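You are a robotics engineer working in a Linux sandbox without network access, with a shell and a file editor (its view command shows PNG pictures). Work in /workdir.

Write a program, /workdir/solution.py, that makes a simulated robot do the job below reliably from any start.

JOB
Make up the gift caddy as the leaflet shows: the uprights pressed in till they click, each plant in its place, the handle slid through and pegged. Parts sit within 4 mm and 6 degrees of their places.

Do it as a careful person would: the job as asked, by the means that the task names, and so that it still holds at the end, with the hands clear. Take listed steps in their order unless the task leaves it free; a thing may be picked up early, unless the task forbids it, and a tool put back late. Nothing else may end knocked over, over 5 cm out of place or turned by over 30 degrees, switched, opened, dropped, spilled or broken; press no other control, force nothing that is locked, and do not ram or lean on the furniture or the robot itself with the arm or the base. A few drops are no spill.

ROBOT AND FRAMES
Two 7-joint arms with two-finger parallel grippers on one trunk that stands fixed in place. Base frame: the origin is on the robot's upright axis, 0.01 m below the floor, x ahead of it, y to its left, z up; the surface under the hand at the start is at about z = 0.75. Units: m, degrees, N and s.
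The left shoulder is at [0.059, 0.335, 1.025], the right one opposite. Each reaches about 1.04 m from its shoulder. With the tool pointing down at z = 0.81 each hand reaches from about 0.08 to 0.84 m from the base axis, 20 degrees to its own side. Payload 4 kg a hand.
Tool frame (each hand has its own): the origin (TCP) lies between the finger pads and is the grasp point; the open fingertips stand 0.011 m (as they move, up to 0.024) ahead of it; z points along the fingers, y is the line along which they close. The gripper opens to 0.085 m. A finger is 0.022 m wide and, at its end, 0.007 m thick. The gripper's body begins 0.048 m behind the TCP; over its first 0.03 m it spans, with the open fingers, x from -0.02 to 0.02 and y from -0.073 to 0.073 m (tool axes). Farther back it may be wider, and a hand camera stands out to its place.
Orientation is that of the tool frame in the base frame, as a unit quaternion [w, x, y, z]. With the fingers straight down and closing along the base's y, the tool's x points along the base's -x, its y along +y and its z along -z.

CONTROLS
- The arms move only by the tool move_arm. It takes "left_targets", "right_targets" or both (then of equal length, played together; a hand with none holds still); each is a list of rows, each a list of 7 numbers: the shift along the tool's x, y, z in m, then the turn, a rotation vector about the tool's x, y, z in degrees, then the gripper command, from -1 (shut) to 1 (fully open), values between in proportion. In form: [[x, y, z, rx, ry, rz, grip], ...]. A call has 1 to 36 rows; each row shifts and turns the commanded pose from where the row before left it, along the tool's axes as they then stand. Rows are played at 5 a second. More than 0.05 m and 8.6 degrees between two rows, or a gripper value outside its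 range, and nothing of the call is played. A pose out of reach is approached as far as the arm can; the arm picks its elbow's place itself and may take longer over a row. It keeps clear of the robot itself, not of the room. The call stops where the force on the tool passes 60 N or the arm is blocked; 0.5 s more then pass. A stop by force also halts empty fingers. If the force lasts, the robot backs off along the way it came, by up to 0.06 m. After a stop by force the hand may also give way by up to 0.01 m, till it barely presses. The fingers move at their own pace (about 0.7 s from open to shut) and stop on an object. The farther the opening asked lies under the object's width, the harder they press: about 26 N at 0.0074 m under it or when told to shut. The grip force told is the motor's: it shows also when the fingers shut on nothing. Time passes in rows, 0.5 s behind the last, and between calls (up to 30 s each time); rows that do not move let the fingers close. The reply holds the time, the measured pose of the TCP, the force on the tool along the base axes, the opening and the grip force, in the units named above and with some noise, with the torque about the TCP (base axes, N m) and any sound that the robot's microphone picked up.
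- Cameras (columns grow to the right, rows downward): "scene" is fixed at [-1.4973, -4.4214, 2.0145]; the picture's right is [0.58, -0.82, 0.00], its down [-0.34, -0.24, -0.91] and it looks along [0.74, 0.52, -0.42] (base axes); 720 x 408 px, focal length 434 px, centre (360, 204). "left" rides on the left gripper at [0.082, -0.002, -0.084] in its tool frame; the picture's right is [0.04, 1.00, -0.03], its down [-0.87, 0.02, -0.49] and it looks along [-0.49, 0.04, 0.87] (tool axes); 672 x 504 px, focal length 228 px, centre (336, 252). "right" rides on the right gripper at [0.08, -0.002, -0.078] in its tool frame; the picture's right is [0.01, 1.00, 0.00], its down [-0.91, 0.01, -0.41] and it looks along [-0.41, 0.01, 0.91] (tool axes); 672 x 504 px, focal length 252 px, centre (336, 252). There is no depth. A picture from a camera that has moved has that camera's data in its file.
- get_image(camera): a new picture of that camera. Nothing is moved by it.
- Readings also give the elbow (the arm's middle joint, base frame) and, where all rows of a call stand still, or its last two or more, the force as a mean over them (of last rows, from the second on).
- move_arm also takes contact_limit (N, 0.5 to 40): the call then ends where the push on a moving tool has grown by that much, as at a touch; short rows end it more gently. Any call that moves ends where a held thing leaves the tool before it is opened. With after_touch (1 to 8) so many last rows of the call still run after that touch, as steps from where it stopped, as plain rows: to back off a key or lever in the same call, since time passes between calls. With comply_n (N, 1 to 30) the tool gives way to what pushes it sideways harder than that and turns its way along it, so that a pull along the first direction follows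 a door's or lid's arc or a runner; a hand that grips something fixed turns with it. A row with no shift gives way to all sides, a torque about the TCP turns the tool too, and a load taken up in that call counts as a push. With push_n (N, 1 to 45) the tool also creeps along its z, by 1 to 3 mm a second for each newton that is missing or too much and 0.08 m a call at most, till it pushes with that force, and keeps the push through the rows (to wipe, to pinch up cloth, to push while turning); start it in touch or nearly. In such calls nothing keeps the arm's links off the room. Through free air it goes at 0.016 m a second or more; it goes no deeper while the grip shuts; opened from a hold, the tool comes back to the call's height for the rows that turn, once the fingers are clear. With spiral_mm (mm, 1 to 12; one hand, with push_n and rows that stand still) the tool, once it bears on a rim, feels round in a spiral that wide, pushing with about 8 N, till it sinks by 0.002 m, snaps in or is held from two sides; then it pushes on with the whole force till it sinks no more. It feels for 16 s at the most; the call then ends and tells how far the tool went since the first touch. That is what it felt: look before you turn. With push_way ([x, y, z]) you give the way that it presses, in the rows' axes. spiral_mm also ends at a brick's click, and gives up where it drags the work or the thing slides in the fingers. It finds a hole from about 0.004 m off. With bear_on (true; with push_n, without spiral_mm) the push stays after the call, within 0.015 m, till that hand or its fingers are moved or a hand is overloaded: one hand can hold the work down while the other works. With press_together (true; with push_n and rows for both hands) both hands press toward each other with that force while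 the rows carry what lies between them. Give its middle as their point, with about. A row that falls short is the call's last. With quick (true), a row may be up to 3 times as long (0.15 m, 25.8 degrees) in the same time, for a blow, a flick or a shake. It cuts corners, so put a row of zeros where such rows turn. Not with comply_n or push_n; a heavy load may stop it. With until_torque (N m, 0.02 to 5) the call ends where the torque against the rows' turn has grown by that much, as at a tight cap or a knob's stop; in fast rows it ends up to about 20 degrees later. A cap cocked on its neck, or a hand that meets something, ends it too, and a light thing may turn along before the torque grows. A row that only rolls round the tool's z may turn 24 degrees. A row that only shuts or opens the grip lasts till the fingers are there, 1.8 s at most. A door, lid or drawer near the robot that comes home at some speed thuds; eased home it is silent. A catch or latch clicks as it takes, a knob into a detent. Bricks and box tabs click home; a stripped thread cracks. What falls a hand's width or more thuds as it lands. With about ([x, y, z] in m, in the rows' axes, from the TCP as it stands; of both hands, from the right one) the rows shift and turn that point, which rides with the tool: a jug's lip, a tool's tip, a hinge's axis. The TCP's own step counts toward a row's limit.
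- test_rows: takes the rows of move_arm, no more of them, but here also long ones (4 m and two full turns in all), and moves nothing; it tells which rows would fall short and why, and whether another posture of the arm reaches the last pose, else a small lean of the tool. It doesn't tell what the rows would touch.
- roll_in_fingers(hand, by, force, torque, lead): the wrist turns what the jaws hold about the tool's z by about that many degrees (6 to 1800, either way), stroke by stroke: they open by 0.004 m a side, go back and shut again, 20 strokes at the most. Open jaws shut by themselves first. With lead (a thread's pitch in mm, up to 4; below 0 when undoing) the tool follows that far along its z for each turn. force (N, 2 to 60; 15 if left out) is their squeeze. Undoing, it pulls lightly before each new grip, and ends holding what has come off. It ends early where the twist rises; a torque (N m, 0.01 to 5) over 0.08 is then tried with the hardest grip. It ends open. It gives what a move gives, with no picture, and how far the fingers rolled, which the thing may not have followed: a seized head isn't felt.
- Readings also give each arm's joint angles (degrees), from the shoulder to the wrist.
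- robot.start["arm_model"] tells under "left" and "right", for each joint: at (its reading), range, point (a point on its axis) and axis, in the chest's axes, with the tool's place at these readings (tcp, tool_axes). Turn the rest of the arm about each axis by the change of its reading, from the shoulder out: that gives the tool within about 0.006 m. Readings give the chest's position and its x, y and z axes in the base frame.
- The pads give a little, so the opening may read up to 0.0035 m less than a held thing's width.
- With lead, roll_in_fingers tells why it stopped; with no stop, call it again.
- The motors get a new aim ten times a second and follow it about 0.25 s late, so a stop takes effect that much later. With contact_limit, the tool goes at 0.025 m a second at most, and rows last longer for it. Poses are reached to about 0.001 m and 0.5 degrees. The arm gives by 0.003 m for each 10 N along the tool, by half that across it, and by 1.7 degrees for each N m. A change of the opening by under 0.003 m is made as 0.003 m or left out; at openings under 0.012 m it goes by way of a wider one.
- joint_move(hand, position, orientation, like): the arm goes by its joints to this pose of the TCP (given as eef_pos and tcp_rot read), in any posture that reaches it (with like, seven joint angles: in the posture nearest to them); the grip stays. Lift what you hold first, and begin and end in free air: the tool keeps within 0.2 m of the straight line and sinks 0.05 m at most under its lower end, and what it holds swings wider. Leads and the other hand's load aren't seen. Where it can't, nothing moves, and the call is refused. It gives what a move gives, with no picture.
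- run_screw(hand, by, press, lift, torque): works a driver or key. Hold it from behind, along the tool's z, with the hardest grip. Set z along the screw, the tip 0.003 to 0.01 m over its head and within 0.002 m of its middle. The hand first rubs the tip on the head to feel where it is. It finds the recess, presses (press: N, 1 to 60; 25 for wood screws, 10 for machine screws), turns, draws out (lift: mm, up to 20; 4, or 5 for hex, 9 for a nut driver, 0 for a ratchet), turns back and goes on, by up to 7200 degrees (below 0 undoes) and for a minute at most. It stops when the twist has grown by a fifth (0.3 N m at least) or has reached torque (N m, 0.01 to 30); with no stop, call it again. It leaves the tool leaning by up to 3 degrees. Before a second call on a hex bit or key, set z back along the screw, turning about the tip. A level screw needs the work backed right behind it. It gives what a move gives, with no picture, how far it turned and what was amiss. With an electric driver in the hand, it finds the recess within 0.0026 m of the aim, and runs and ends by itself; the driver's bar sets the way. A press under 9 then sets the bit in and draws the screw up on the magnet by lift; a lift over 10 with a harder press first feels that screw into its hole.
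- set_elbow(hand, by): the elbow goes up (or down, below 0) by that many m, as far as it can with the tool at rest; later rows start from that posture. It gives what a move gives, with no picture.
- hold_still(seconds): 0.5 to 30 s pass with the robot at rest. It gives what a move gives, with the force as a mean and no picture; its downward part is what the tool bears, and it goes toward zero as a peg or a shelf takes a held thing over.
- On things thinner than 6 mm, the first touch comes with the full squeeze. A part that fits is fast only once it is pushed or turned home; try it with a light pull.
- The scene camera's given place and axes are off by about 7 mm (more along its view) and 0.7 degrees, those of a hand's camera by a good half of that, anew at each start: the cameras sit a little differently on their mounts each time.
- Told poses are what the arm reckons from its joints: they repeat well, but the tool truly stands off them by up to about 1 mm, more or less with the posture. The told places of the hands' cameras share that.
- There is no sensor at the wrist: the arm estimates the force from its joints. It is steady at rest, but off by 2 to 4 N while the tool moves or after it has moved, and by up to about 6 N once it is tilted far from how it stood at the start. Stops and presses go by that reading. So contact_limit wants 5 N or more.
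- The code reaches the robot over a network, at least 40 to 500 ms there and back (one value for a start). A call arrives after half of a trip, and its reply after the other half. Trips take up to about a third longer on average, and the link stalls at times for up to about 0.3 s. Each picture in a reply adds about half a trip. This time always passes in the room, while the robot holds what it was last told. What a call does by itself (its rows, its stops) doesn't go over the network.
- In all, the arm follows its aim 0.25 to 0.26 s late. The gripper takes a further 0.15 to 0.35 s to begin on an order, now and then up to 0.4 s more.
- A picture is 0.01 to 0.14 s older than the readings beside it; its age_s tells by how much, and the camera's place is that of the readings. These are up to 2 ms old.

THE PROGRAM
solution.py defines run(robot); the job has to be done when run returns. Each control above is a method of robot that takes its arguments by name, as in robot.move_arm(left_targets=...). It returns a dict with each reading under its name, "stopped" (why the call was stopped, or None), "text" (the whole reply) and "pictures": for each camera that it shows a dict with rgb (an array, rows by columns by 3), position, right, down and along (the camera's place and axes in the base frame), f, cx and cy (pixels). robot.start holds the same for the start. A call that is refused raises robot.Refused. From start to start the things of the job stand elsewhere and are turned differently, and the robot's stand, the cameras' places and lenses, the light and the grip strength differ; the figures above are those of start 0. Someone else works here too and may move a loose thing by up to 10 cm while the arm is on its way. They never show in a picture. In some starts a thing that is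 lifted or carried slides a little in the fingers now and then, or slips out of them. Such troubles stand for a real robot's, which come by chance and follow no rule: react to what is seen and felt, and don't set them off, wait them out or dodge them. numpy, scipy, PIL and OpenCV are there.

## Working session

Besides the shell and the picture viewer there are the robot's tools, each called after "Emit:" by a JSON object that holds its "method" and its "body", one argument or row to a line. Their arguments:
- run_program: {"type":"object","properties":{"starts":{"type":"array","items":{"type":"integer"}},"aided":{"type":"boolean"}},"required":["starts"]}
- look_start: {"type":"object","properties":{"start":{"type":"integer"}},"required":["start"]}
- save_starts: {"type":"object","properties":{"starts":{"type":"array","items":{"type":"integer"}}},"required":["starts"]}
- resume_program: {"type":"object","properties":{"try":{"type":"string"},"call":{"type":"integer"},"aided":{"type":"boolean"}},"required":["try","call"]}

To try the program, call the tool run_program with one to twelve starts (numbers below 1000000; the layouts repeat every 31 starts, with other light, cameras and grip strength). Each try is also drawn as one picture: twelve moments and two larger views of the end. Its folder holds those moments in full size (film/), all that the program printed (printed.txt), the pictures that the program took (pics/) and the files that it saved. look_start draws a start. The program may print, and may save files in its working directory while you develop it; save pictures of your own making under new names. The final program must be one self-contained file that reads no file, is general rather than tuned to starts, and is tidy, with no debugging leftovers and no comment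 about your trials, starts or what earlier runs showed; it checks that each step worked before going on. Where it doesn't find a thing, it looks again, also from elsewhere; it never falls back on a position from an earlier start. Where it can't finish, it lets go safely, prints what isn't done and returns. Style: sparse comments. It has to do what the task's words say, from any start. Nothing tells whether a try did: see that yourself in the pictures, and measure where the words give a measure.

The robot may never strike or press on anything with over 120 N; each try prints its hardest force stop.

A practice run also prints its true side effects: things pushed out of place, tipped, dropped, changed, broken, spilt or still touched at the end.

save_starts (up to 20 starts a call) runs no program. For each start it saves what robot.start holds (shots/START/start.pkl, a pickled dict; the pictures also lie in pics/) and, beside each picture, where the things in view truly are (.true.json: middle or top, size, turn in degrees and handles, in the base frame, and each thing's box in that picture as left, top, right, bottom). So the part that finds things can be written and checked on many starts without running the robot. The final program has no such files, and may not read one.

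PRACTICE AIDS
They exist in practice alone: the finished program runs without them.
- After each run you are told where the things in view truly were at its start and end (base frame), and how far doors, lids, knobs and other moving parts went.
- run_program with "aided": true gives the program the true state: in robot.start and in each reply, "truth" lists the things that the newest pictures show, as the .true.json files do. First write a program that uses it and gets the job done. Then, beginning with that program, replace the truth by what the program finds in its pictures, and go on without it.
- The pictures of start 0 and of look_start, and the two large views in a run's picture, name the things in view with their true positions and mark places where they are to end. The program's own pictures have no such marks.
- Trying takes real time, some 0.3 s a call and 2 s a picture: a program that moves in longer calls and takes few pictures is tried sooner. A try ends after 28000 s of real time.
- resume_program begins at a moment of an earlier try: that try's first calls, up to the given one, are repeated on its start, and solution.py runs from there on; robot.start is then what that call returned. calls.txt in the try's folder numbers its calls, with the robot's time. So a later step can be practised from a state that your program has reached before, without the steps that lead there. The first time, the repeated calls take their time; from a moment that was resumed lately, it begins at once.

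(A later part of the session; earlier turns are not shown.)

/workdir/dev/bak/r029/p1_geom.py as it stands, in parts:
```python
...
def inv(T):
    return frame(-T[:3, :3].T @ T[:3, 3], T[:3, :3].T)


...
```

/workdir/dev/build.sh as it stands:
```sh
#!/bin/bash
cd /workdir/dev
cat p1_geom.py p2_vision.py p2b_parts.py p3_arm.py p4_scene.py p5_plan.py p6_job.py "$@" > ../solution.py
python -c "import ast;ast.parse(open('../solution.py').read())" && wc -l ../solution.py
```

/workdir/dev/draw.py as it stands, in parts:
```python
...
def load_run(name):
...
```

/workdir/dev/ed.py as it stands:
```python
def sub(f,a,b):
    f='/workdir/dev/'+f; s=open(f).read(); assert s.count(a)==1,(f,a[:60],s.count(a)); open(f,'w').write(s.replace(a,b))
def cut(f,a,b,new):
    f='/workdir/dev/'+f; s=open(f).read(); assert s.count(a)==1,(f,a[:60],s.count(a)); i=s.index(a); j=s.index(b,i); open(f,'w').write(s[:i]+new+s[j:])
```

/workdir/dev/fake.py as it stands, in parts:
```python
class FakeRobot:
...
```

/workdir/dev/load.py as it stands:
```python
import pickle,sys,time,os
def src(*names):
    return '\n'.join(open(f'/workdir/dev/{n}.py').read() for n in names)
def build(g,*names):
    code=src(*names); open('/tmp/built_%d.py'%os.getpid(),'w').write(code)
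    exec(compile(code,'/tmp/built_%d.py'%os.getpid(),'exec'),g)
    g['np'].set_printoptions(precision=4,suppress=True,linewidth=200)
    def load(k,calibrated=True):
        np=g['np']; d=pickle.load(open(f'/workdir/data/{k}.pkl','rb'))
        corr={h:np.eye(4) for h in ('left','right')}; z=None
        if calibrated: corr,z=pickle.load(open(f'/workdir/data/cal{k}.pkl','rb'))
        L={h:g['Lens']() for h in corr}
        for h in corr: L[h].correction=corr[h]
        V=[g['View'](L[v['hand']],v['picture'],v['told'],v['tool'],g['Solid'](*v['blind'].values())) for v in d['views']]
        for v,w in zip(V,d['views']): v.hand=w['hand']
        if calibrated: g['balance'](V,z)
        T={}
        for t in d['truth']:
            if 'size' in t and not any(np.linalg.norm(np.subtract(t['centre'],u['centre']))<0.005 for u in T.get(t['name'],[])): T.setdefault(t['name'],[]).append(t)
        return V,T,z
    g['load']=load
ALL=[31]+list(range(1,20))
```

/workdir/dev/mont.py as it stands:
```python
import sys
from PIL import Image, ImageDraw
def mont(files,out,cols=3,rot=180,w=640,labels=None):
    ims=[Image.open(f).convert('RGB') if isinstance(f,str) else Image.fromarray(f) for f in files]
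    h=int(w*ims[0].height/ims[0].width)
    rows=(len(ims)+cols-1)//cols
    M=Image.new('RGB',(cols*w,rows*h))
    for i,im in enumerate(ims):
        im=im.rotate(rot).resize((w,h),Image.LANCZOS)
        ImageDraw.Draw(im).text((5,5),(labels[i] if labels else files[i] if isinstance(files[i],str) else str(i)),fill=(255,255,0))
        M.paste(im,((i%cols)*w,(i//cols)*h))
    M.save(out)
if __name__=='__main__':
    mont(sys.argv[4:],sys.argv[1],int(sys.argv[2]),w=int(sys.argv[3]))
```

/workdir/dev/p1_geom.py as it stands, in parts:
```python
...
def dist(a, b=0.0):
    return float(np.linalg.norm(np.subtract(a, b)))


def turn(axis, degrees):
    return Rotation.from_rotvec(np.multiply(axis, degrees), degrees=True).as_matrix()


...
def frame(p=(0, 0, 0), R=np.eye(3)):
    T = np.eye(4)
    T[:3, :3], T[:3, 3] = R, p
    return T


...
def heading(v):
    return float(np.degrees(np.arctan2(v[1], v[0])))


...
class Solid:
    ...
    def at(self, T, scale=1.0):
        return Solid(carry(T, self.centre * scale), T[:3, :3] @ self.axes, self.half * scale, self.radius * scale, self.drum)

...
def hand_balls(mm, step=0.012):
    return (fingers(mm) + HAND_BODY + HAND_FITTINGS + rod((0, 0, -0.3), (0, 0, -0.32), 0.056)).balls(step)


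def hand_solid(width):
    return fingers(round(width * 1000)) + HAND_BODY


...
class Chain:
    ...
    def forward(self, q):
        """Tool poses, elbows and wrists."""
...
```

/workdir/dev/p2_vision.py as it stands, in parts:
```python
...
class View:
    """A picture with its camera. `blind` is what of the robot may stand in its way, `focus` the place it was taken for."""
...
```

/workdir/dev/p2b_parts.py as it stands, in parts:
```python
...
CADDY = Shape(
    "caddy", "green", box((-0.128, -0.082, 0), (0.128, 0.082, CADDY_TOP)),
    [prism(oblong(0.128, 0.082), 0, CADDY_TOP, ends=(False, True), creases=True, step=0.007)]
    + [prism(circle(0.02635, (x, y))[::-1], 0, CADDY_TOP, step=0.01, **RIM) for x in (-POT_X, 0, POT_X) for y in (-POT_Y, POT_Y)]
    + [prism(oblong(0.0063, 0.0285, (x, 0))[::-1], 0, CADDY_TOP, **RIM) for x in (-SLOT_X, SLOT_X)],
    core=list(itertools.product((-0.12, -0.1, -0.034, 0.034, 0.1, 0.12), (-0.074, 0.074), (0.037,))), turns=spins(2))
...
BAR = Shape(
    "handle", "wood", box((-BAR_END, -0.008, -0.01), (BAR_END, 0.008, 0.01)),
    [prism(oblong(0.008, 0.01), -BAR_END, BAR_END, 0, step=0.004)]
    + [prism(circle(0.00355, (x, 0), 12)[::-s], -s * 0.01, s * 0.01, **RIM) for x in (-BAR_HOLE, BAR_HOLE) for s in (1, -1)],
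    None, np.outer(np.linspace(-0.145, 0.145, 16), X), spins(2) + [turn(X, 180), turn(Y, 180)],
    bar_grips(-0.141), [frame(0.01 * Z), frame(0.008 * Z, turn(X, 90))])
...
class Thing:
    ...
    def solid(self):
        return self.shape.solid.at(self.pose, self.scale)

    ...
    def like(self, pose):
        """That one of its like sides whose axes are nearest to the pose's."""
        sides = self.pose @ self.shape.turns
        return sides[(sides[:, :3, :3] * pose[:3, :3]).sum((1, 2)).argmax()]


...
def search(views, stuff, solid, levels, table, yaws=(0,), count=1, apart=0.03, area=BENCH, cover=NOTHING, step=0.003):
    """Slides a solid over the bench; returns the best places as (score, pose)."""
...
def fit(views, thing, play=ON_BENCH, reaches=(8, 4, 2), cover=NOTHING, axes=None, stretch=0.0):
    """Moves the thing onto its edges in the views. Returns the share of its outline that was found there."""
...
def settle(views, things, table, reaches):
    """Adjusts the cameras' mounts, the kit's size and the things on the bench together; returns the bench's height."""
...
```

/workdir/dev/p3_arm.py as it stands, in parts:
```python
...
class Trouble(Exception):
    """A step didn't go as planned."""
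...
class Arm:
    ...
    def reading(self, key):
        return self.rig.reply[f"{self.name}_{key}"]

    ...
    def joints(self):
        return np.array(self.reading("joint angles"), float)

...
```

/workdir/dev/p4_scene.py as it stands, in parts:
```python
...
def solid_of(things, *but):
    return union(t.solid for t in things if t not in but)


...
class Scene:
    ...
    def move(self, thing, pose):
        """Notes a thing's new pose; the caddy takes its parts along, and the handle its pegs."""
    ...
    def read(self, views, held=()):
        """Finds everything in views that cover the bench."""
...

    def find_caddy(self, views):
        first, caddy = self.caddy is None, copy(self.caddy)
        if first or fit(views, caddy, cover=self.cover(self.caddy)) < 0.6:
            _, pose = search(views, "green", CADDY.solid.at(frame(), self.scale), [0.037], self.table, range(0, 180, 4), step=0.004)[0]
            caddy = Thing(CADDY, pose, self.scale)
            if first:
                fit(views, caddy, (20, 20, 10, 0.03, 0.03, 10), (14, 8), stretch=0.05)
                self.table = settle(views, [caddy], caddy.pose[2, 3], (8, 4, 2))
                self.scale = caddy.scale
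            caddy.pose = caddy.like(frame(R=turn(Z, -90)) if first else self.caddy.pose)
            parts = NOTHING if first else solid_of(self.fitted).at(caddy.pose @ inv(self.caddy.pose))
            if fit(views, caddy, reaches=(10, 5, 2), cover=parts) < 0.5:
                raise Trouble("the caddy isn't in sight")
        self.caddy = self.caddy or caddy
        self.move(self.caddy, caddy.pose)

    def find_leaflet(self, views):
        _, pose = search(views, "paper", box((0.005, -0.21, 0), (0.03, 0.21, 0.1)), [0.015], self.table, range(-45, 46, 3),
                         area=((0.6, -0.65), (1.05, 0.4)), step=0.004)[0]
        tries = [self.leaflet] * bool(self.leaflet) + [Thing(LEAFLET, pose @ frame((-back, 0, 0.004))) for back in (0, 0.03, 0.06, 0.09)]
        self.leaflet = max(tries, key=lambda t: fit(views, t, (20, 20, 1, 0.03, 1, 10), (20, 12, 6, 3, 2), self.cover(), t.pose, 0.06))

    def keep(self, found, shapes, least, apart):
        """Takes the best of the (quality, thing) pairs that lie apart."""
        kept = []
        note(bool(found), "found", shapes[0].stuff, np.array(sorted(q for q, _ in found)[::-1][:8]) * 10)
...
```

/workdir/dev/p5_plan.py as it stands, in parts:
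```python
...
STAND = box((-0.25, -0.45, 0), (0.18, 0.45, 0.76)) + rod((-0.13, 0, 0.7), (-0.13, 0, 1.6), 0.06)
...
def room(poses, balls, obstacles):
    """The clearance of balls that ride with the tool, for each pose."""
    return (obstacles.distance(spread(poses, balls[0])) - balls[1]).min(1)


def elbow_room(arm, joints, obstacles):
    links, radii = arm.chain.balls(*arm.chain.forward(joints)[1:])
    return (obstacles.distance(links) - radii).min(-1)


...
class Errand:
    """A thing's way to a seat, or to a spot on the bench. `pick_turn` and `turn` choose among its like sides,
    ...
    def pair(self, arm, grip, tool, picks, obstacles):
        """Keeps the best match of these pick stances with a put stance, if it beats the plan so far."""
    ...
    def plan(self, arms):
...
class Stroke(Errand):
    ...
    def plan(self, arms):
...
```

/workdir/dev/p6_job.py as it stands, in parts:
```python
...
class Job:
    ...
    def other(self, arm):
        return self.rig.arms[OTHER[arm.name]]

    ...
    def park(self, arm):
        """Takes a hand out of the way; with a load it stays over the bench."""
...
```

View /tmp/m.png

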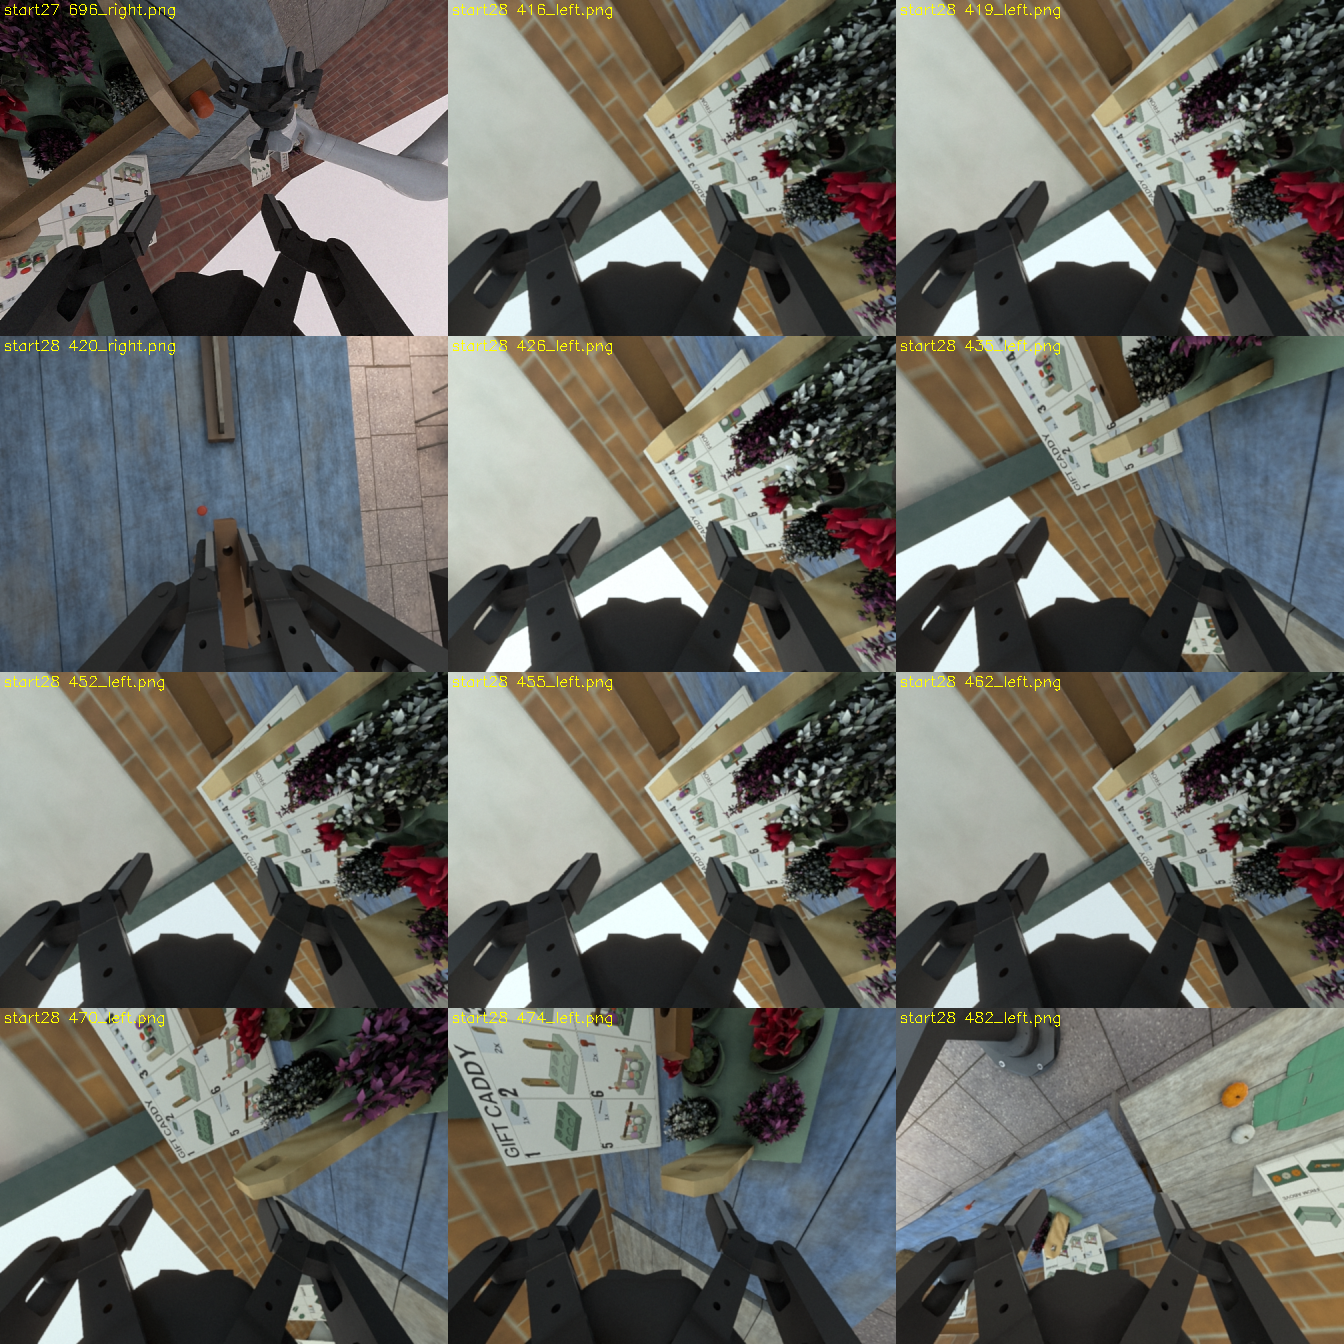

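```bash
cd /workdir/dev && grep -n get_image ../runs/049_start28/calls.txt | sed -n '58,64p' | tr '\n' ';'; ./build.sh debug.py; python - <<'E'
import cv2, numpy as np, glob, re, json
P=sorted(glob.glob('/workdir/runs/049_start27/pics/*.png'),key=lambda p:int(re.findall(r'(\d+)_\w+\.png',p)[0]))[-13:]
c=np.array([0.830,-0.282,0.925]); T=[]
for p in P[:7]:
    j=json.load(open(p[:-3]+'json')); im=cv2.imread(p); e=np.array(j['position'])
    R=np.array([j['right'],j['down'],j['along']]); K=np.array([[j['f'],0,j['cx']],[0,j['f'],j['cy']],[0,0,1]])
    z=(c-e)/np.linalg.norm(c-e); x=np.cross(z,(0,0,1)); x/=np.linalg.norm(x); V=np.array([x,np.cross(z,x),z])
    f=np.linalg.norm(c-e)*1400; K2=np.array([[f,0,70],[0,f,70],[0,0,1]])
    T.append(cv2.warpPerspective(im,K2@V@R.T@np.linalg.inv(K),(140,140),flags=cv2.INTER_CUBIC))
cv2.imwrite('/tmp/e.png',np.hstack(T))
E
```

```text
353:353 588.6 s get_image;357:357 594.9 s get_image;360:360 597.7 s get_image;374:374 623.6 s get_image;377:377 626.6 s get_image;378:378 626.8 s get_image;384:384 634.9 s get_image;2309 ../solution.py
```

View /tmp/e.png

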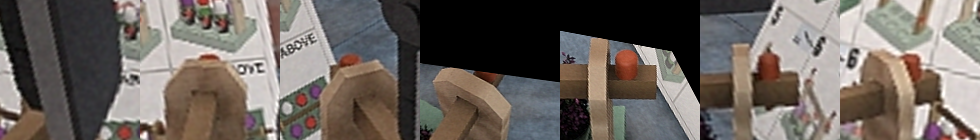

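Emit:
{"method": "run_program", "body": {
  "starts": [28,20,59,55],
  "aided": true
}}

```text
start 28: the program ran to its end; ended at 1383 s after 740 calls; force stops 0; side effects: none; picture: runs/050_start28/film.png
truly, at the start (base frame, m): plant caddy middle [0.709, -0.258, 0.76], turned -96.0 degrees; mini heather middle [0.731, 0.008, 0.812], turned -3.0 degrees; mini cyclamen middle [0.498, 0.041, 0.801], turned -101.0 degrees; mini heather middle [0.585, -0.076, 0.809], turned -40.0 degrees; mini heather middle [0.514, 0.154, 0.809], turned -68.0 degrees; mini cyclamen middle [0.57, 0.021, 0.801], turned -58.0 degrees; mini heather middle [0.67, 0.13, 0.812], turned -20.0 degrees; handle peg middle [0.452, -0.353, 0.761], turned 159.0 degrees; handle peg middle [0.692, -0.729, 0.761], turned 11.0 degrees; handle bar middle [0.552, -0.303, 0.749], turned -87.0 degrees; handle upright middle [0.609, -0.495, 0.842], turned 113.0 degrees; handle upright middle [0.636, -0.559, 0.842], turned 113.0 degrees; parts holder middle [0.64, -0.568, 0.752], turned -67.0 degrees
truly, at the end (base frame, m): plant caddy middle [0.724, -0.146, 0.76], turned -98.0 degrees; mini heather middle [0.76, -0.224, 0.818], turned -71.0 degrees; mini cyclamen middle [0.77, -0.153, 0.807], turned -125.0 degrees; mini heather middle [0.781, -0.082, 0.815], turned -78.0 degrees; mini heather middle [0.668, -0.21, 0.815], turned -139.0 degrees; mini cyclamen middle [0.677, -0.14, 0.807], turned -82.0 degrees; mini heather middle [0.688, -0.068, 0.818], turned -15.0 degrees; handle bar middle [0.724, -0.146, 0.913], turned -98.0 degrees; handle upright middle [0.706, -0.265, 0.844], turned 82.0 degrees; handle upright middle [0.741, -0.028, 0.844], turned 82.0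 degrees
truly, parts that move: card punnet right front ear turns from 90 (shut) to 0 (open) degrees: 0 at the start, 0 to 0 on the way, 0 at the end; card punnet right inner wall turns from 90 (shut) to 0 (open) degrees: -0 at the start, -0 to -0 on the way, -0 at the end; card punnet right wall top turns from 90 (shut) to 0 (open) degrees: -0 at the start, -0 to -0 on the way, -0 at the end; card punnet right outer wall turns from 90 (shut) to 0 (open) degrees: 0 at the start, 0 to 0 on the way, 0 at the end
Setback: the window: not found
Setback: the caddy isn't where it was
Setback: the fingers didn't close on the peg
The gift caddy is made up.

start 20: the program ran to its end; ended at 972 s after 537 calls; force stops 0; side effects: none; picture: runs/050_start20/film.png
truly, at the start (base frame, m): plant caddy middle [0.693, -0.198, 0.772], turned -167.0 degrees; mini heather middle [0.762, 0.195, 0.825], turned -24.0 degrees; mini cyclamen middle [0.653, 0.261, 0.813], turned -44.0 degrees; mini heather middle [0.555, 0.225, 0.822], turned 81.0 degrees; mini heather middle [0.61, 0.149, 0.822], turned -85.0 degrees; mini cyclamen middle [0.765, 0.021, 0.813], turned -122.0 degrees; mini heather middle [0.678, 0.005, 0.825], turned -21.0 degrees; handle peg middle [0.804, -0.435, 0.773], turned -4.0 degrees; handle peg middle [0.574, -0.461, 0.773], turned 23.0 degrees; handle bar middle [0.518, -0.092, 0.761], turned 86.0 degrees; handle upright middle [0.699, -0.412, 0.856], turned 69.0 degrees; handle upright middle [0.673, -0.478, 0.856], turned 69.0 degrees; baby pumpkin middle [0.622, 0.633, 0.769], turned 45.0 degrees; parts holder middle [0.669, -0.488, 0.764], turned -111.0 degrees
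truly, at the end (base frame, m): plant caddy middle [0.693, -0.198, 0.772], turned -167.0 degrees; mini heather middle [0.754, -0.136, 0.832], turned -72.0 degrees; mini cyclamen middle [0.682, -0.151, 0.82], turned -93.0 degrees; mini heather middle [0.61, -0.166, 0.829], turned -38.0 degrees; mini heather middle [0.775, -0.228, 0.829], turned -117.0 degrees; mini cyclamen middle [0.703, -0.243, 0.82], turned -130.0 degrees; mini heather middle [0.634, -0.26, 0.832], turned 50.0 degrees; handle peg middle [0.804, -0.435, 0.773], turned -4.0 degrees; handle bar middle [0.53, -0.069, 0.761], turned -155.0 degrees; handle upright middle [0.812, -0.171, 0.858], turned 13.0 degrees; handle upright middle [0.573, -0.225, 0.858], turned 13.0 degrees
truly, parts that move: card punnet right inner wall turns from 90 (shut) to 0 (open) degrees: -0 at the start, -0 to -0 on the way, -0 at the end; card punnet right front ear turns from 90 (shut) to 0 (open) degrees: 0 at the start, 0 to 0 on the way, 0 at the end; card punnet right wall top turns from 90 (shut) to 0 (open) degrees: -0 at the start, -0 to -0 on the way, -0 at the end
Setback: no way for the left hand
Setback: no way for the left hand
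Setback: no way for the left hand
Setback: the handle slipped out of the fingers
Setback: no way for the left hand
Not in place: handle (step 5), peg (step 6), peg (step 6)

start 59: the program ran to its end; ended at 1146 s after 630 calls; force stops 0; side effects: none; picture: runs/050_start59/film.png
truly, at the start (base frame, m): plant caddy middle [0.709, -0.258, 0.76], turned -96.0 degrees; mini heather middle [0.731, 0.008, 0.812], turned -3.0 degrees; mini cyclamen middle [0.498, 0.041, 0.801], turned -101.0 degrees; mini heather middle [0.585, -0.076, 0.809], turned -40.0 degrees; mini heather middle [0.514, 0.154, 0.809], turned -68.0 degrees; mini cyclamen middle [0.57, 0.021, 0.801], turned -58.0 degrees; mini heather middle [0.67, 0.13, 0.812], turned -20.0 degrees; handle peg middle [0.452, -0.353, 0.761], turned 159.0 degrees; handle peg middle [0.692, -0.729, 0.761], turned 11.0 degrees; handle bar middle [0.552, -0.303, 0.749], turned -87.0 degrees; handle upright middle [0.609, -0.495, 0.842], turned 113.0 degrees; handle upright middle [0.636, -0.559, 0.842], turned 113.0 degrees
truly, at the end (base frame, m): plant caddy middle [0.71, -0.249, 0.76], turned -96.0 degrees; mini heather middle [0.749, -0.325, 0.818], turned -69.0 degrees; mini cyclamen middle [0.664, -0.244, 0.807], turned -138.0 degrees; mini heather middle [0.765, -0.183, 0.815], turned -76.0 degrees; mini heather middle [0.656, -0.317, 0.815], turned -135.0 degrees; mini cyclamen middle [0.757, -0.254, 0.807], turned -124.0 degrees; mini heather middle [0.672, -0.172, 0.818], turned -12.0 degrees; handle peg middle [0.724, -0.107, 0.918], turned -177.0 degrees; handle bar middle [0.71, -0.248, 0.913], turned -96.0 degrees; handle upright middle [0.723, -0.13, 0.844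], turned 84.0 degrees; handle upright middle [0.697, -0.368, 0.844], turned 84.0 degrees
truly, parts that move: card punnet right front ear turns from 90 (shut) to 0 (open) degrees: 0 at the start, 0 to 0 on the way, 0 at the end; card punnet right inner wall turns from 90 (shut) to 0 (open) degrees: -0 at the start, -0 to -0 on the way, -0 at the end; card punnet right wall top turns from 90 (shut) to 0 (open) degrees: -0 at the start, -0 to -0 on the way, -0 at the end
Setback: the window: not found
Setback: the window: not found
Setback: the peg: not found
The gift caddy is made up.

start 55: the program ran to its end; ended at 881 s after 498 calls; force stops 0; side effects: none; picture: runs/050_start55/film.png
truly, at the start (base frame, m): plant caddy middle [0.649, -0.201, 0.749], turned 87.0 degrees; mini heather middle [0.687, 0.216, 0.796], turned -120.0 degrees; mini cyclamen middle [0.48, 0.106, 0.786], turned 47.0 degrees; mini heather middle [0.72, 0.025, 0.793], turned 179.0 degrees; mini heather middle [0.587, 0.182, 0.793], turned 179.0 degrees; mini cyclamen middle [0.568, 0.045, 0.786], turned -35.0 degrees; mini heather middle [0.516, 0.192, 0.796], turned -176.0 degrees; handle peg middle [0.784, -0.391, 0.751], turned 99.0 degrees; handle peg middle [0.479, -0.37, 0.751], turned -57.0 degrees; handle bar middle [0.475, -0.165, 0.74], turned -118.0 degrees; handle upright middle [0.563, -0.384, 0.823], turned 97.0 degrees; handle upright middle [0.57, -0.444, 0.823], turned 96.0 degrees; parts holder middle [0.571, -0.454, 0.743], turned -84.0 degrees
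truly, at the end (base frame, m): plant caddy middle [0.649, -0.201, 0.749], turned 87.0 degrees; mini heather middle [0.612, -0.135, 0.801], turned -107.0 degrees; mini cyclamen middle [0.608, -0.2, 0.791], turned -1.0 degrees; mini heather middle [0.693, -0.14, 0.799], turned -138.0 degrees; mini heather middle [0.604, -0.262, 0.799], turned 129.0 degrees; mini cyclamen middle [0.69, -0.205, 0.791], turned -52.0 degrees; mini heather middle [0.687, -0.267, 0.801], turned 76.0 degrees; handle peg middle [0.656, -0.077, 0.889], turned 0.0 degrees; handle bar middle [0.649, -0.201, 0.885], turned -93.0 degrees; handle upright middle [0.655, -0.095, 0.825], turned 87.0 degrees; handle upright middle [0.643, -0.307, 0.825], turned 87.0 degrees; corner cap middle [0.393, -1.053, 0.854], turned -97.0 degrees; baby pumpkin middle [0.538, 0.656, 0.749], turned 54.0 degrees
truly, parts that move: card punnet right front ear turns from 90 (shut) to 0 (open) degrees: 0 at the start, 0 to 0 on the way, 0 at the end; card punnet right inner wall turns from 90 (shut) to 0 (open) degrees: -0 at the start, -0 to -0 on the way, -0 at the end; card punnet right wall top turns from 90 (shut) to 0 (open) degrees: -0 at the start, -0 to -0 on the way, -0 at the end
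The gift caddy is made up.
```

```bash
cd /workdir/runs; for r in 28 20; do echo == $r; sed -n '/PLAN.*handle/,$p' 050_start$r/log.txt | grep -v "check \(white\|red\|purple\|upright\)\| off \|found\b.*\[" | cut -c1-150 | sed '/PLAN.* peg/,$d' | head -75; done
```

```text
== 28
335 540 PLAN right handle [550.9 -301.7] w16 lean 24 short 40 worth 3.5 seat [0.0 0.0 165.5]
339 554 refit handle q0.92 d [0.4 0.1 0.0] [0.0 0.0 -0.0] err [-0.7 1.5 1.8] tilt 0
342 557 refit handle q0.85 d [-0.0 0.4 -0.1] [0.0 -0.0 -0.1] err [-0.7 1.8 1.7] tilt 0
344 560 feel False -0.3142 [0.0 0.5 0.1]
345 562 grip 17.3 16.86 34
356 584 watch left [-131.6 46.6 12.6]
359 588 watch left [-131.6 46.6 12.5]
360 588 post upright q1.00 d [0.9 -1.9 0.8] [-0.0 0.0 -0.1] err [0.2 0.9 0.8] tilt 0
360 588 in hand handle q0.51 d [0.2 -6.4 -5.6] [0.8 0.2 -0.5] err [0.5 -4.5 -3.8] tilt 0
360 588 tip [-1.8 0.2 5.5] [-0.7 -0.3 0.5]
364 594 poise [0.6 -0.4 0.7]
365 595 feel False 4.683 [-0.1 -4.4 0.5]
366 595 TROUBLE the window: not found
367 596 PLAN right handle [681.2 -564.7] w16 lean 24 short 40 worth 2.7 seat [0.0 0.0 165.5]
377 621 watch left [-131.7 46.2 12.1]
380 624 watch left [-131.7 46.2 12.1]
381 624 post upright q1.00 d [0.2 4.2 -0.1] [-0.0 0.0 -0.0] err [0.4 0.2 0.7] tilt 0
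381 624 in hand handle q0.76 d [-0.1 2.2 1.4] [-1.1 0.6 -0.2] err [2.6 2.3 -1.6] tilt 1
381 624 tip [2.2 -0.2 1.5] [0.8 -0.4 0.1]
385 630 poise [-0.3 -0.3 -0.5]
386 631 feel False 0.2116 [0.6 1.0 0.9]
387 631 post upright q1.00 d [0.4 -0.2 0.1] [-0.0 0.0 -0.1] err [0.8 0.1 0.8] tilt 0
387 631 in hand handle q0.84 d [0.3 0.0 0.1] [-0.1 0.1 -0.1] err [3.5 14.7 -1.4] tilt 1
387 631 in -2.332
395 655 watch left [-129.2 19.3 49.5]
398 659 watch left [-81.5 20.1 111.7]
398 659 refit caddy q0.32 d [0.3 -1.3 -0.0] [0.0 -0.0 -1.1] err [-15.6 -110.8 0.3] tilt 0
398 659 TROUBLE the caddy isn't where it was
420 703 PLAN right handle [588.9 -407.3] w16 lean 24 short 40 worth 4.7 seat [0.0 0.0 165.5]
430 730 watch left [-131.3 47.1 12.0]
435 741 watch left [-81.5 20.4 111.9]
435 741 refit caddy q0.83 d [0.5 -1.9 -0.1] [0.0 0.0 -0.1] err [-1.4 -1.4 0.6] tilt 0
435 741 post upright q1.00 d [0.6 1.0 0.3] [-0.1 -0.0 0.2] err [-1.1 0.1 0.7] tilt 0
435 741 in hand handle q0.53 d [-2.6 1.0 -2.8] [-0.8 0.0 0.9] err [1.0 15.1 -2.1] tilt 1
435 741 tip [6.8 -1.0 5.7] [0.9 -0.0 -0.9]
439 746 poise [0.2 -0.2 0.8]
440 748 feel False 0.08543 [0.0 0.8 1.4]
441 748 refit caddy q0.79 d [0.0 -0.1 -0.2] [0.0 -0.0 -0.0] err [-1.4 -1.5 0.4] tilt 0
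441 748 post upright q1.00 d [-0.1 -0.1 0.1] [-0.0 -0.0 0.1] err [-1.2 0.1 0.6] tilt 0
441 748 in hand handle q0.96 d [1.1 0.3 -1.0] [-0.9 0.0 -0.3] err [-0.2 0.6 -1.9] tilt 1
441 748 in -2.074
450 773 watch left [-131.5 46.8 12.3]
454 783 watch left [-49.1 11.3 130.3]
454 783 refit caddy q0.76 d [0.5 2.2 -0.0] [-0.0 0.0 0.1] err [-0.8 0.7 0.4] tilt 0
454 783 post upright q1.00 d [-0.8 -0.1 0.6] [0.0 0.0 -0.3] err [-1.6 0.1 0.8] tilt 0
454 783 in hand handle q0.82 d [-0.9 1.0 0.7] [1.1 -0.2 0.6] err [-0.5 0.4 -1.8] tilt 1
454 783 tip [0.2 -0.0 1.7] [0.5 -0.1 -0.0]
456 788 feel False 0.05522 [-2.7 0.9 -1.8]
457 788 refit caddy q0.79 d [-0.0 -0.1 0.0] [-0.0 -0.0 0.0] err [-0.9 0.6 0.4] tilt 0
457 788 post upright q1.00 d [-0.1 -0.1 0.2] [-0.0 0.0 0.2] err [-1.8 -0.1 1.0] tilt 0
457 788 in hand handle q0.94 d [0.1 -0.1 -0.1] [-0.2 -0.0 -0.1] err [-1.1 0.8 -1.8] tilt 1
457 788 in -1.764
466 803 watch right [-111.4 9.9 83.5]
466 803 check handle q0.95 d [0.5 -0.2 0.7] [-0.3 -0.0 0.0] err [-0.2 0.2 -1.0] tilt 0
466 803 PLAN right handle [717.8 -184.8] w16 lean 36 short 0 worth 7.6 seat [0.0 0.0 165.5]
477 826 feel False 0.1635 [-0.8 -0.3 0.0]
478 828 grip 17.3 16.86 33.4
486 844 watch right [-111.5 9.4 84.7]
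486 844 refit caddy q0.45 d [-0.2 0.6 0.1] [-0.0 0.0 0.1] err [-2.0 1.2 0.5] tilt 0
486 844 check handle q0.84 d [1.0 0.4 -0.9] [-0.2 0.1 -0.5] err [-0.2 1.3 -1.6] tilt 0
== 20
394 681 PLAN left handle [518.2 -92.0] w16 lean 36 short 0 worth 4.1 seat [0.0 0.0 165.5]
400 694 refit handle q0.96 d [-0.3 0.0 -0.3] [0.0 0.0 -0.1] err [-0.2 -0.0 0.3] tilt 0
403 697 refit handle q0.93 d [-0.2 -0.8 -0.3] [0.0 -0.0 -0.0] err [-0.4 -0.8 -0.0] tilt 0
405 700 feel False -0.9754 [-1.3 -1.1 -0.9]
406 702 grip 17.3 17.28 30.8
411 712 travel refused: it found no way there; nothing moved
412 712 travel refused: it found no way there; nothing moved
413 712 travel refused: it found no way there; nothing moved
413 712 TROUBLE no way for the left hand
413 712 PLAN left handle [336.5 50.2] w16 lean 36 short 0 worth 3.6 seat [0.0 0.0 165.5]
414 712 travel refused: it found no way there; nothing moved
415 712 travel refused: it found no way there; nothing moved
416 712 travel refused: it found no way there; nothing moved
416 712 TROUBLE no way for the left hand
439 754 PLAN left handle [393.8 459.2] w16 lean 36 short 0 worth 1.9 seat [0.0 0.0 165.5]
442 766 travel refused: it found no way there; nothing moved
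443 766 travel refused: it found no way there; nothing moved
444 766 travel refused: it found no way there; nothing moved
444 766 TROUBLE no way for the left hand
467 811 PLAN left handle [383.3 459.6] w16 lean 36 short 0 worth 4.2 None
469 821  * joint_move stopped (left hand): the held thing left the tool; the commanded pose is now the measured  None [(0.0, 18.0)]
470 824 TROUBLE the handle slipped out of the fingers
515 916 PLAN left handle [525.3 221.2] w16 lean 36 short 0 worth 4.4 seat [0.0 0.0 165.5]
519 942 refit handle q0.99 d [0.0 -0.8 0.3] [0.0 -0.0 -0.1] err [0.3 -0.6 0.6] tilt 180
522 945 refit handle q0.96 d [-0.3 -0.1 -0.0] [0.0 -0.0 -0.0] err [-0.0 -0.7 0.5] tilt 180
524 948 feel False -0.4906 [1.2 0.6 0.1]
525 950 grip 17.3 17.28 30.7
528 952 travel refused: it found no way there; nothing moved
529 952 travel refused: it found no way there; nothing moved
530 952 travel refused: it found no way there; nothing moved
530 952 TROUBLE no way for the left hand
537 972 END cpu 90.57 11111111000
```

```bash
cd /workdir/dev && sed -n 1,40p t_sh.py | cut -c1-220; ls t_*.py lib*.py 2>/dev/null | tr '\n' ' '; grep -c refused ../runs/04[167]_*/log.txt | grep -v ":0"; grep -E "TROUBLE|PLAN.*peg|found red" ../runs/050_start59/log.txt | cut -c1-120
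```

```text
from load import *
from mont import mont
build(globals(),'p1_geom','p2_vision','p2b_parts','p3_arm','p4_scene','p5_plan','p6_job','draw','fake')
def survey(run,n):
    R=load_run(run); K=sorted(R); i=K.index(n); V=[R[k] for k in K[i-12:i+1]]; S=V[-1].scene; S.read(V); return V,S
if __name__=='__main__':
    V,S=survey('041_start78',584); J=Job(FakeRobot()); J.scene=S
    print([(t.shape.name,t.middle.round(3),t.pose[:3,2].round(2)) for t in S.loose])
    print(S.clutter.centre,S.clutter.half)
    mont([overlay(v,S.loose,S.clutter) for v in V[4:7]],'/tmp/m.png',2,w=660,rot=0)
    for th in S.loose:
        ob=S.obstacles(th)+STAND; E=Errand(S,th)
        print([(g.lean,round(E.picks(J.arms[1],g,ob)[2].max(initial=-9),1)) for g in th.shape.grips])
        print('clear',(S.clutter.distance(th.solid.balls(0.003)[0])).min())
t_a.py t_all.py t_b.py t_bench.py t_cal.py t_cl.py t_cl2.py t_clut.py t_col.py t_find.py t_find2.py t_fing.py t_fing2.py t_fing3.py t_hops.py t_lie.py t_lie2.py t_low.py t_low0.py t_low1.py t_low2.py t_low3.py t_m.py t_m2.py t_m3.py t_m4.py t_m5.py t_m6.py t_m7.py t_mask.py t_pd.py t_peg.py t_plan.py t_plant.py t_pot.py t_px.py t_px2.py t_q.py t_reg.py t_route.py t_scene.py t_seq.py t_sh.py t_sh2.py t_sh3.py t_sh4.py t_sh5.py t_sift.py t_slice.py t_stray.py t_ve.py t_why.py ../runs/041_start68/log.txt:3
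../runs/041_start70/log.txt:1
../runs/041_start74/log.txt:1
../runs/041_start78/log.txt:3
../runs/046_start69/log.txt:1
../runs/046_start75/log.txt:3
../runs/046_start76/log.txt:3
../runs/046_start96/log.txt:3
../runs/047_start100/log.txt:1
../runs/047_start101/log.txt:1
../runs/047_start97/log.txt:1
44 82 found red [8.3 7.9]
362 600 TROUBLE the window: not found
377 628 TROUBLE the window: not found
399 672 found red [6.9]
464 812 PLAN left peg [452.5 -353.7] w16 lean 35 short 0 worth 4.1 seat [-133.0 0.0 148.8]
502 876 TROUBLE the peg: not found
544 958 found red [8.3 1.5 1.5 1.4]
544 958 PLAN right peg [693.5 -730.5] w16 lean 24 short 0 worth 5.3 seat [133.0 0.0 148.8]
628 1127 found red [1.1]
```

```bash
cd /workdir/dev && cat load.py fake.py | cut -c1-240; grep -h -B1 refused ../runs/04[167]_*/log.txt | grep -v "^--" | cut -c1-110 | awk '!/refused/ || !s[$2 $3]++' | head -40; grep -n "def " draw.py mont.py
```

```text
import pickle,sys,time,os
def src(*names):
    return '\n'.join(open(f'/workdir/dev/{n}.py').read() for n in names)
def build(g,*names):
    code=src(*names); open('/tmp/built_%d.py'%os.getpid(),'w').write(code)
    exec(compile(code,'/tmp/built_%d.py'%os.getpid(),'exec'),g)
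    g['np'].set_printoptions(precision=4,suppress=True,linewidth=200)
    def load(k,calibrated=True):
        np=g['np']; d=pickle.load(open(f'/workdir/data/{k}.pkl','rb'))
        corr={h:np.eye(4) for h in ('left','right')}; z=None
        if calibrated: corr,z=pickle.load(open(f'/workdir/data/cal{k}.pkl','rb'))
        L={h:g['Lens']() for h in corr}
        for h in corr: L[h].correction=corr[h]
        V=[g['View'](L[v['hand']],v['picture'],v['told'],v['tool'],g['Solid'](*v['blind'].values())) for v in d['views']]
        for v,w in zip(V,d['views']): v.hand=w['hand']
        if calibrated: g['balance'](V,z)
        T={}
        for t in d['truth']:
            if 'size' in t and not any(np.linalg.norm(np.subtract(t['centre'],u['centre']))<0.005 for u in T.get(t['name'],[])): T.setdefault(t['name'],[]).append(t)
        return V,T,z
    g['load']=load
ALL=[31]+list(range(1,20))
class FakeRobot:
    class Refused(Exception): pass
    def __init__(s,k=1):
        s.start=pickle.load(open('/workdir/shots/1/start.pkl','rb')); s.chains={h:Chain(SIDE[h],np.array([.059,.333*SIDE[h],1.025])) for h in HANDS}; s.hops=0
    def state(s,h,q):
        T,e,_=s.chains[h].forward(q); x,y,z,w=Rotation.from_matrix(T[:3,:3]).as_quat()
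        return {'stopped':None,h+'_eef_pos':T[:3,3],h+'_tcp_rot':[w,x,y,z],h+'_joint angles':q,h+'_elbow':e}
    def joint_move(s,hand,position,orientation,like): s.hops+=1; return s.state(hand,like)
138 265 TROUBLE the red cyclamen didn't hold
153 290 travel refused: it found no way there; nothing moved
160 268 grip 53.2 53.55 18.7
164 275 travel refused: it found no way there; nothing moved
313 568 grip 14.8 14.94 30
316 571 travel refused: it found no way there; nothing moved
497 1023 TROUBLE the peg: out of reach
515 1080 travel refused: it found no way there; nothing moved
361 659 grip 48.9 54.63 17.7
366 668 travel refused: it found no way there; nothing moved
531 914 off [-0.1 -0.8 -0.0]
552 952 travel refused: it found no way there; nothing moved
167 326 TROUBLE the purple heather slipped out of the fingers
182 358 travel refused: it found no way there; nothing moved
230 505 TROUBLE the white heather slipped out of the fingers
249 539 travel refused: it found no way there; nothing moved
317 573 grip 48.8 54.86 18.4
322 580 travel refused: it found no way there; nothing moved
162 300 grip 53.1 53.5 15.1
165 305 travel refused: it found no way there; nothing moved
223 462 watch left [-107.8 88.3 12.4]
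224 462 travel refused: it found no way there; nothing moved
draw.py:1:def load_scene(k):
draw.py:5:def overlay(view,things,solid=None,zoom=1):
draw.py:7:    def dot(P,c):
draw.py:16:def load_run(name):
draw.py:31:def crop(view,im,point,zoom,half=(110,82)):
draw.py:35:def show_edges(view,thing,reach,cover,zoom,im=None):
mont.py:3:def mont(files,out,cols=3,rot=180,w=640,labels=None):
```

```bash
cd /workdir/dev && sed -n 16,30p draw.py | cut -c1-260; cat > t_20.py <<'E'
from t_sh import *
R=load_run('050_start20'); K=sorted(R); v=R[400]; S=v.scene; J=Job(FakeRobot()); J.scene=S
bar=[t for t in S.loose if t.shape is BAR][0]
for arm in J.arms:
    J.park(arm)
for arm in J.arms:
    e=Errand(S,bar,S.bar_seat).plan([arm]); 
    if not e.arm: print(arm.name,'none'); continue
    T,el,wr=arm.chain.forward(e.joints)
    o=J.other(arm).solid()
    print(arm.name,e.worth,e.short,e.joints.round(),T[:3,3],T[:3,2],el,wr,'stand',room(T[None],hand_balls(17),STAND),elbow_room(arm,e.joints,STAND),'other',room(T[None],hand_balls(17),o),elbow_room(arm,e.joints,o))
    print(J.other(arm).joints.round(), J.other(arm).reading('elbow'))
E
python t_20.py
```

```text
def load_run(name):
    D=pickle.load(open(f'/workdir/runs/{name}/views.pkl','rb')); shapes={s.name:s for s in [CADDY,LEAFLET,UPRIGHT,BAR,PEG,*PLANTS]}; out={}
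    last={d['hand']:d['lens'] for d in D}
    for d in D:
        L=Lens(); L.correction,L.cast=last[d['hand']] if not d['things'] else d['lens']
        v=View(L,dict(rgb=cv2.imdecode(d['png'],1),f=d['f'],cx=d['centre'][0],cy=d['centre'][1]),d['told'],d['tool'],Solid(*d['blind'])); v.d=d
        S=Scene(); S.table,S.scale=d['table'],d['scale']
        if d['things']:
            th=[Thing(shapes[n],p,s) for n,p,s in d['things']]; S.caddy,S.leaflet,S.loose=th[0],th[1],th[2:]
        for s,(p,f) in zip(S.seats,d.get('seats',[])): s.part,s.done=(None if p is None else Thing(s.shape,p,S.scale)),f
        for s,f in zip(S.seats,d.get('filled',[])):
            if f: s.part,s.done=Thing(s.shape,S.place(s),S.scale),True
        if 'clutter' in d: S.clutter=Solid(*d['clutter'])
        v.scene=S; v.held=next((S.things[i+('filled' in d)] for i in d['held'].values()),None); out[d['n']]=v
    return out
left 4.1292586830737905 0.0 [ 89.  61. -11.  36.  44.  96.  72.] [ 0.2171 -0.3043  0.9468] [ 0.5747  0.1293 -0.8081] [ 0.0674 -0.0337  1.2291] [ 0.0393 -0.3443  1.197 ] stand [0.044] 0.044000000000000004 other [-0.0531] -0.04963511949728816
[-92.  24. -51.  74.  19.  90. 133.] [ 0.0523 -0.5046  1.4083]
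right 3.283310657718675 0.04103182024180501 [-43.  22. -71. 121.  14.  76. -24.] [ 0.2401 -0.2991  0.9472] [-0.3954 -0.0893 -0.9142] [ 0.1732 -0.4404  1.4143] [ 0.3625 -0.2715  1.2301] stand [0.044] 0.044000000000000004 other [0.044] 0.044000000000000004
[-33.  22.  43.  74. -15.  89. 134.] [0.1927 0.4188 1.4138]
```

```bash
cd /workdir/dev && for r in 041_start68 041_start78 046_start75 046_start76 046_start96; do echo $r; grep -A1 -E "refused" ../runs/$r/log.txt | cut -c1-70 | grep -v "^--" | tr '\n' '|' | sed 's/: it found no way there; nothing moved//g'; echo; done; grep -h TROUBLE ../runs/04[167]_*/log.txt ../runs/050*/log.txt | cut -d' ' -f4- | sed -E 's/(white|purple) heather|red cyclamen/PLANT/' | sort | uniq -c | sort -rn
```

```text
041_start68
153 290 travel refused|154 290 travel refused|155 290 travel refused|155 290 TROUBLE no way for the right hand|
041_start78
515 1080 travel refused|516 1080 travel refused|517 1080 travel refused|517 1080 TROUBLE no way for the right hand|
046_start75
552 952 travel refused|553 952 travel refused|554 952 travel refused|554 952 TROUBLE no way for the right hand|
046_start76
182 358 travel refused|183 358 travel refused|184 358 travel refused|184 358 TROUBLE no way for the right hand|
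046_start96
249 539 travel refused|250 539 travel refused|251 539 travel refused|251 539 TROUBLE no way for the right hand|
     16 the PLANT slipped out of the fingers
      8 no way for the left hand
      5 the peg: out of reach
      5 the PLANT has turned in the fingers
      5 no way for the right hand
      3 the window: not found
      3 the peg slipped out of the fingers
      3 the handle: it can't be made out in the fingers
      3 the handle slipped out of the fingers
      3 the handle is gone from its place
      3 the PLANT is gone from its place
      3 reaching round the PLANT: something is in the way
      2 the peg: not found
      2 the PLANT: no way to take it
      2 the PLANT doesn't go in
      2 the PLANT didn't hold
      1 the peg isn't in its seat
      1 the peg doesn't go in
      1 the handle isn't where it was
      1 the handle can't be made out in the fingers
      1 the fingers didn't close on the peg
      1 the fingers didn't close on the handle
      1 the caddy isn't where it was
      1 the PLANT: out of reach
      1 the PLANT isn't where it was
      1 the PLANT can't be made out in the fingers
      1 no view of the work
      1 drawing back: left hand out of reach, approached as far as the arm can: row 6 (row 6: joint 4, 6 at its end (1 is at the shoulder); short by 0.012 m and 1.0 degrees)
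      1 drawing back: left hand out of reach, approached as far as the arm can: row 5 (row 5: joint 4 at its end (1 is at the shoulder); short by 0.019 m and 0.0 degrees)
```

```bash
cd /workdir/dev && grep -B6 -A12 "close on the peg" ../runs/050_start28/log.txt | grep -v "check\| off" | cut -c1-140; cat > t_28.py <<'E'
from t_sh import *
import glob,re,json
R=load_run('050_start28'); v=R[339]; S=v.scene; L=R[356].lens; mount=inv(R[356].tool)@R[356].told
P=sorted(glob.glob('/workdir/runs/049_start28/pics/*.png'),key=lambda p:int(re.findall(r'(\d+)_\w+\.png',p)[0]))[-36:]
def view(p):
    j=json.load(open(p[:-3]+'json')); j['rgb']=cv2.imread(p)[...,::-1].copy()
    U,_,V=np.linalg.svd(np.c_[j['right'],j['down'],j['along']]); told=frame(j['position'],U@V); tool=told@inv(mount)
    return View(L,j,told,tool,hand_solid(0.085).at(tool))
S.loose=[]
for i in range(0,36,12):
    V=[view(p) for p in P[i:i+6]]
    for sc,pose in search(V,"green",CADDY.solid.at(frame(),S.scale),[0.037],S.table,range(0,180,4),step=0.004,count=2): print(round(sc,2),pose[:2,3],heading(pose[:3,0]))
    c=Thing(CADDY,frame((0.699,-0.213,S.table),turn(Z,-89)),S.scale)
    print('true fit',fit(V,c,reaches=(10,5,2),cover=solid_of(S.fitted).at(c.pose@inv(S.caddy.pose))))
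E
python t_28.py
```

```text
486 844 PLAN left peg [449.7 -351.5] w16 lean 35 short 0 worth 4.1 seat [-133.0 0.0 148.8]
493 867 refit peg q0.78 d [1.7 -0.5 -0.2] [-0.0 0.0 0.0] err [-0.7 1.0 1.4] tilt 0
496 869 refit peg q0.74 d [-0.0 0.4 -0.5] [-0.0 0.0 0.1] err [-0.7 1.4 0.9] tilt 0
498 872 feel False -0.7917 [0.3 0.0 -0.9]
499 874  * move_arm stopped in row 2 (left hand): the held thing left the tool; the commanded pose is now the  None [(0.0, 17.7)]
499 874 grip 0 16.86 17.7
499 874 TROUBLE the fingers didn't close on the peg
0.25 [ 0.672 -0.178] 72.0
0.23 [ 0.648 -0.206] 104.0
true fit 0.77
0.24 [ 0.672 -0.178] 72.0
0.23 [ 0.696 -0.206] 92.0
true fit 0.7764471057884231
0.23 [ 0.672 -0.178] 72.0
0.23 [ 0.648 -0.206] 104.0
true fit 0.7799642218246869
```

```bash
cd /workdir/dev && python - <<'E'
from ed import sub, cut
s=open('p4_scene.py').read()
a=s.index('    def find_caddy(self, views):'); b=s.index('    def find_leaflet(')
new='''    def find_caddy(self, views):
        def places(count):
            solid = CADDY.solid.at(frame(), self.scale)
            return [pose for _, pose in search(views, "green", solid, [0.037], self.table, range(0, 180, 4), count, 0.015, step=0.004)]

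        def trial(pose):
            caddy = Thing(CADDY, Thing(CADDY, pose).like(known.pose), self.scale)
            return fit(views, caddy, reaches=(10, 5, 2), cover=parts.at(caddy.pose)), caddy.pose

        known = self.caddy
        if known is None:
            known = Thing(CADDY, places(1)[0], self.scale)
            fit(views, known, (20, 20, 10, 0.03, 0.03, 10), (14, 8), stretch=0.05)
            self.table = settle(views, [known], known.pose[2, 3], (8, 4, 2))
            self.scale, known.pose = known.scale, known.like(frame(R=turn(Z, -90)))
        parts = solid_of(self.fitted).at(inv(known.pose))
        quality, pose = trial(known.pose)
        if quality < 0.6:
            quality, pose = trial(max(map(trial, [pose] + places(12)), key=lambda pair: pair[0])[1])
        if quality < 0.5:
            raise Trouble("the caddy isn't in sight")
        self.caddy = known
        self.move(known, pose)

'''
open('p4_scene.py','w').write(s[:a]+new+s[b:])
E
cat > t_cad.py <<'E'
from t_sh import *
import glob
rng=np.random.default_rng(1)
for run in sys.argv[1:]:
    R=load_run(run); K=sorted(R)[-13:]; V=[R[k] for k in K]; S=V[-1].scene; P=S.caddy.pose.copy(); out=[]
    for W in (V,V[:7],V[7:]):
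        S.move(S.caddy,P); S.find_caddy(W); e0=dist(S.caddy.pose[:2,3],P[:2,3])*1000
        S.move(S.caddy,P@frame((0.05,0.02,0),turn(Z,8))); t=time.time()
        try: S.find_caddy(W); out.append('%.1f %.1f (%.0fs)'%(e0,dist(S.caddy.pose[:2,3],P[:2,3])*1000,time.time()-t))
        except Trouble: out.append('%.1f FAIL'%e0)
    print(run,out)
E
(python t_cad.py 050_start28 050_start59 050_start55 047_start97 047_start98 047_start99 & python t_cad.py 047_start10{0,1,2,3,4,5}; wait)
```

```text
047_start100 ['1.5 1.2 (3s)', '1.5 1.6 (2s)', '1.7 FAIL']
047_start101 ['1.2 1.2 (3s)', '1.2 1.0 (2s)', '1.2 1.5 (2s)']
047_start102 ['1.3 1.3 (3s)', '1.3 1.3 (2s)', '1.4 1.4 (2s)']
047_start103 ['1.8 1.7 (3s)', '2.0 1.8 (2s)', '1.4 1.5 (2s)']
047_start104 ['1.5 1.7 (3s)', '1.7 1.8 (2s)', '0.7 FAIL']
047_start105 ['0.7 0.6 (3s)', '0.7 0.6 (2s)', '0.9 FAIL']
050_start28 ['1.3 1.4 (3s)', '1.8 1.8 (2s)', '0.7 0.8 (2s)']
050_start59 ['0.9 0.8 (3s)', '1.1 0.9 (2s)', '1.0 FAIL']
050_start55 ['0.9 1.0 (3s)', '0.7 0.9 (2s)', '1.3 1.2 (2s)']
047_start97 ['1.0 0.9 (3s)', '1.1 1.2 (2s)', '0.9 0.4 (2s)']
047_start98 ['0.9 0.8 (3s)', '0.8 0.9 (2s)', '0.9 0.8 (2s)']
047_start99 ['1.6 1.5 (3s)', '1.6 1.5 (2s)', '1.5 1.4 (1s)']
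```

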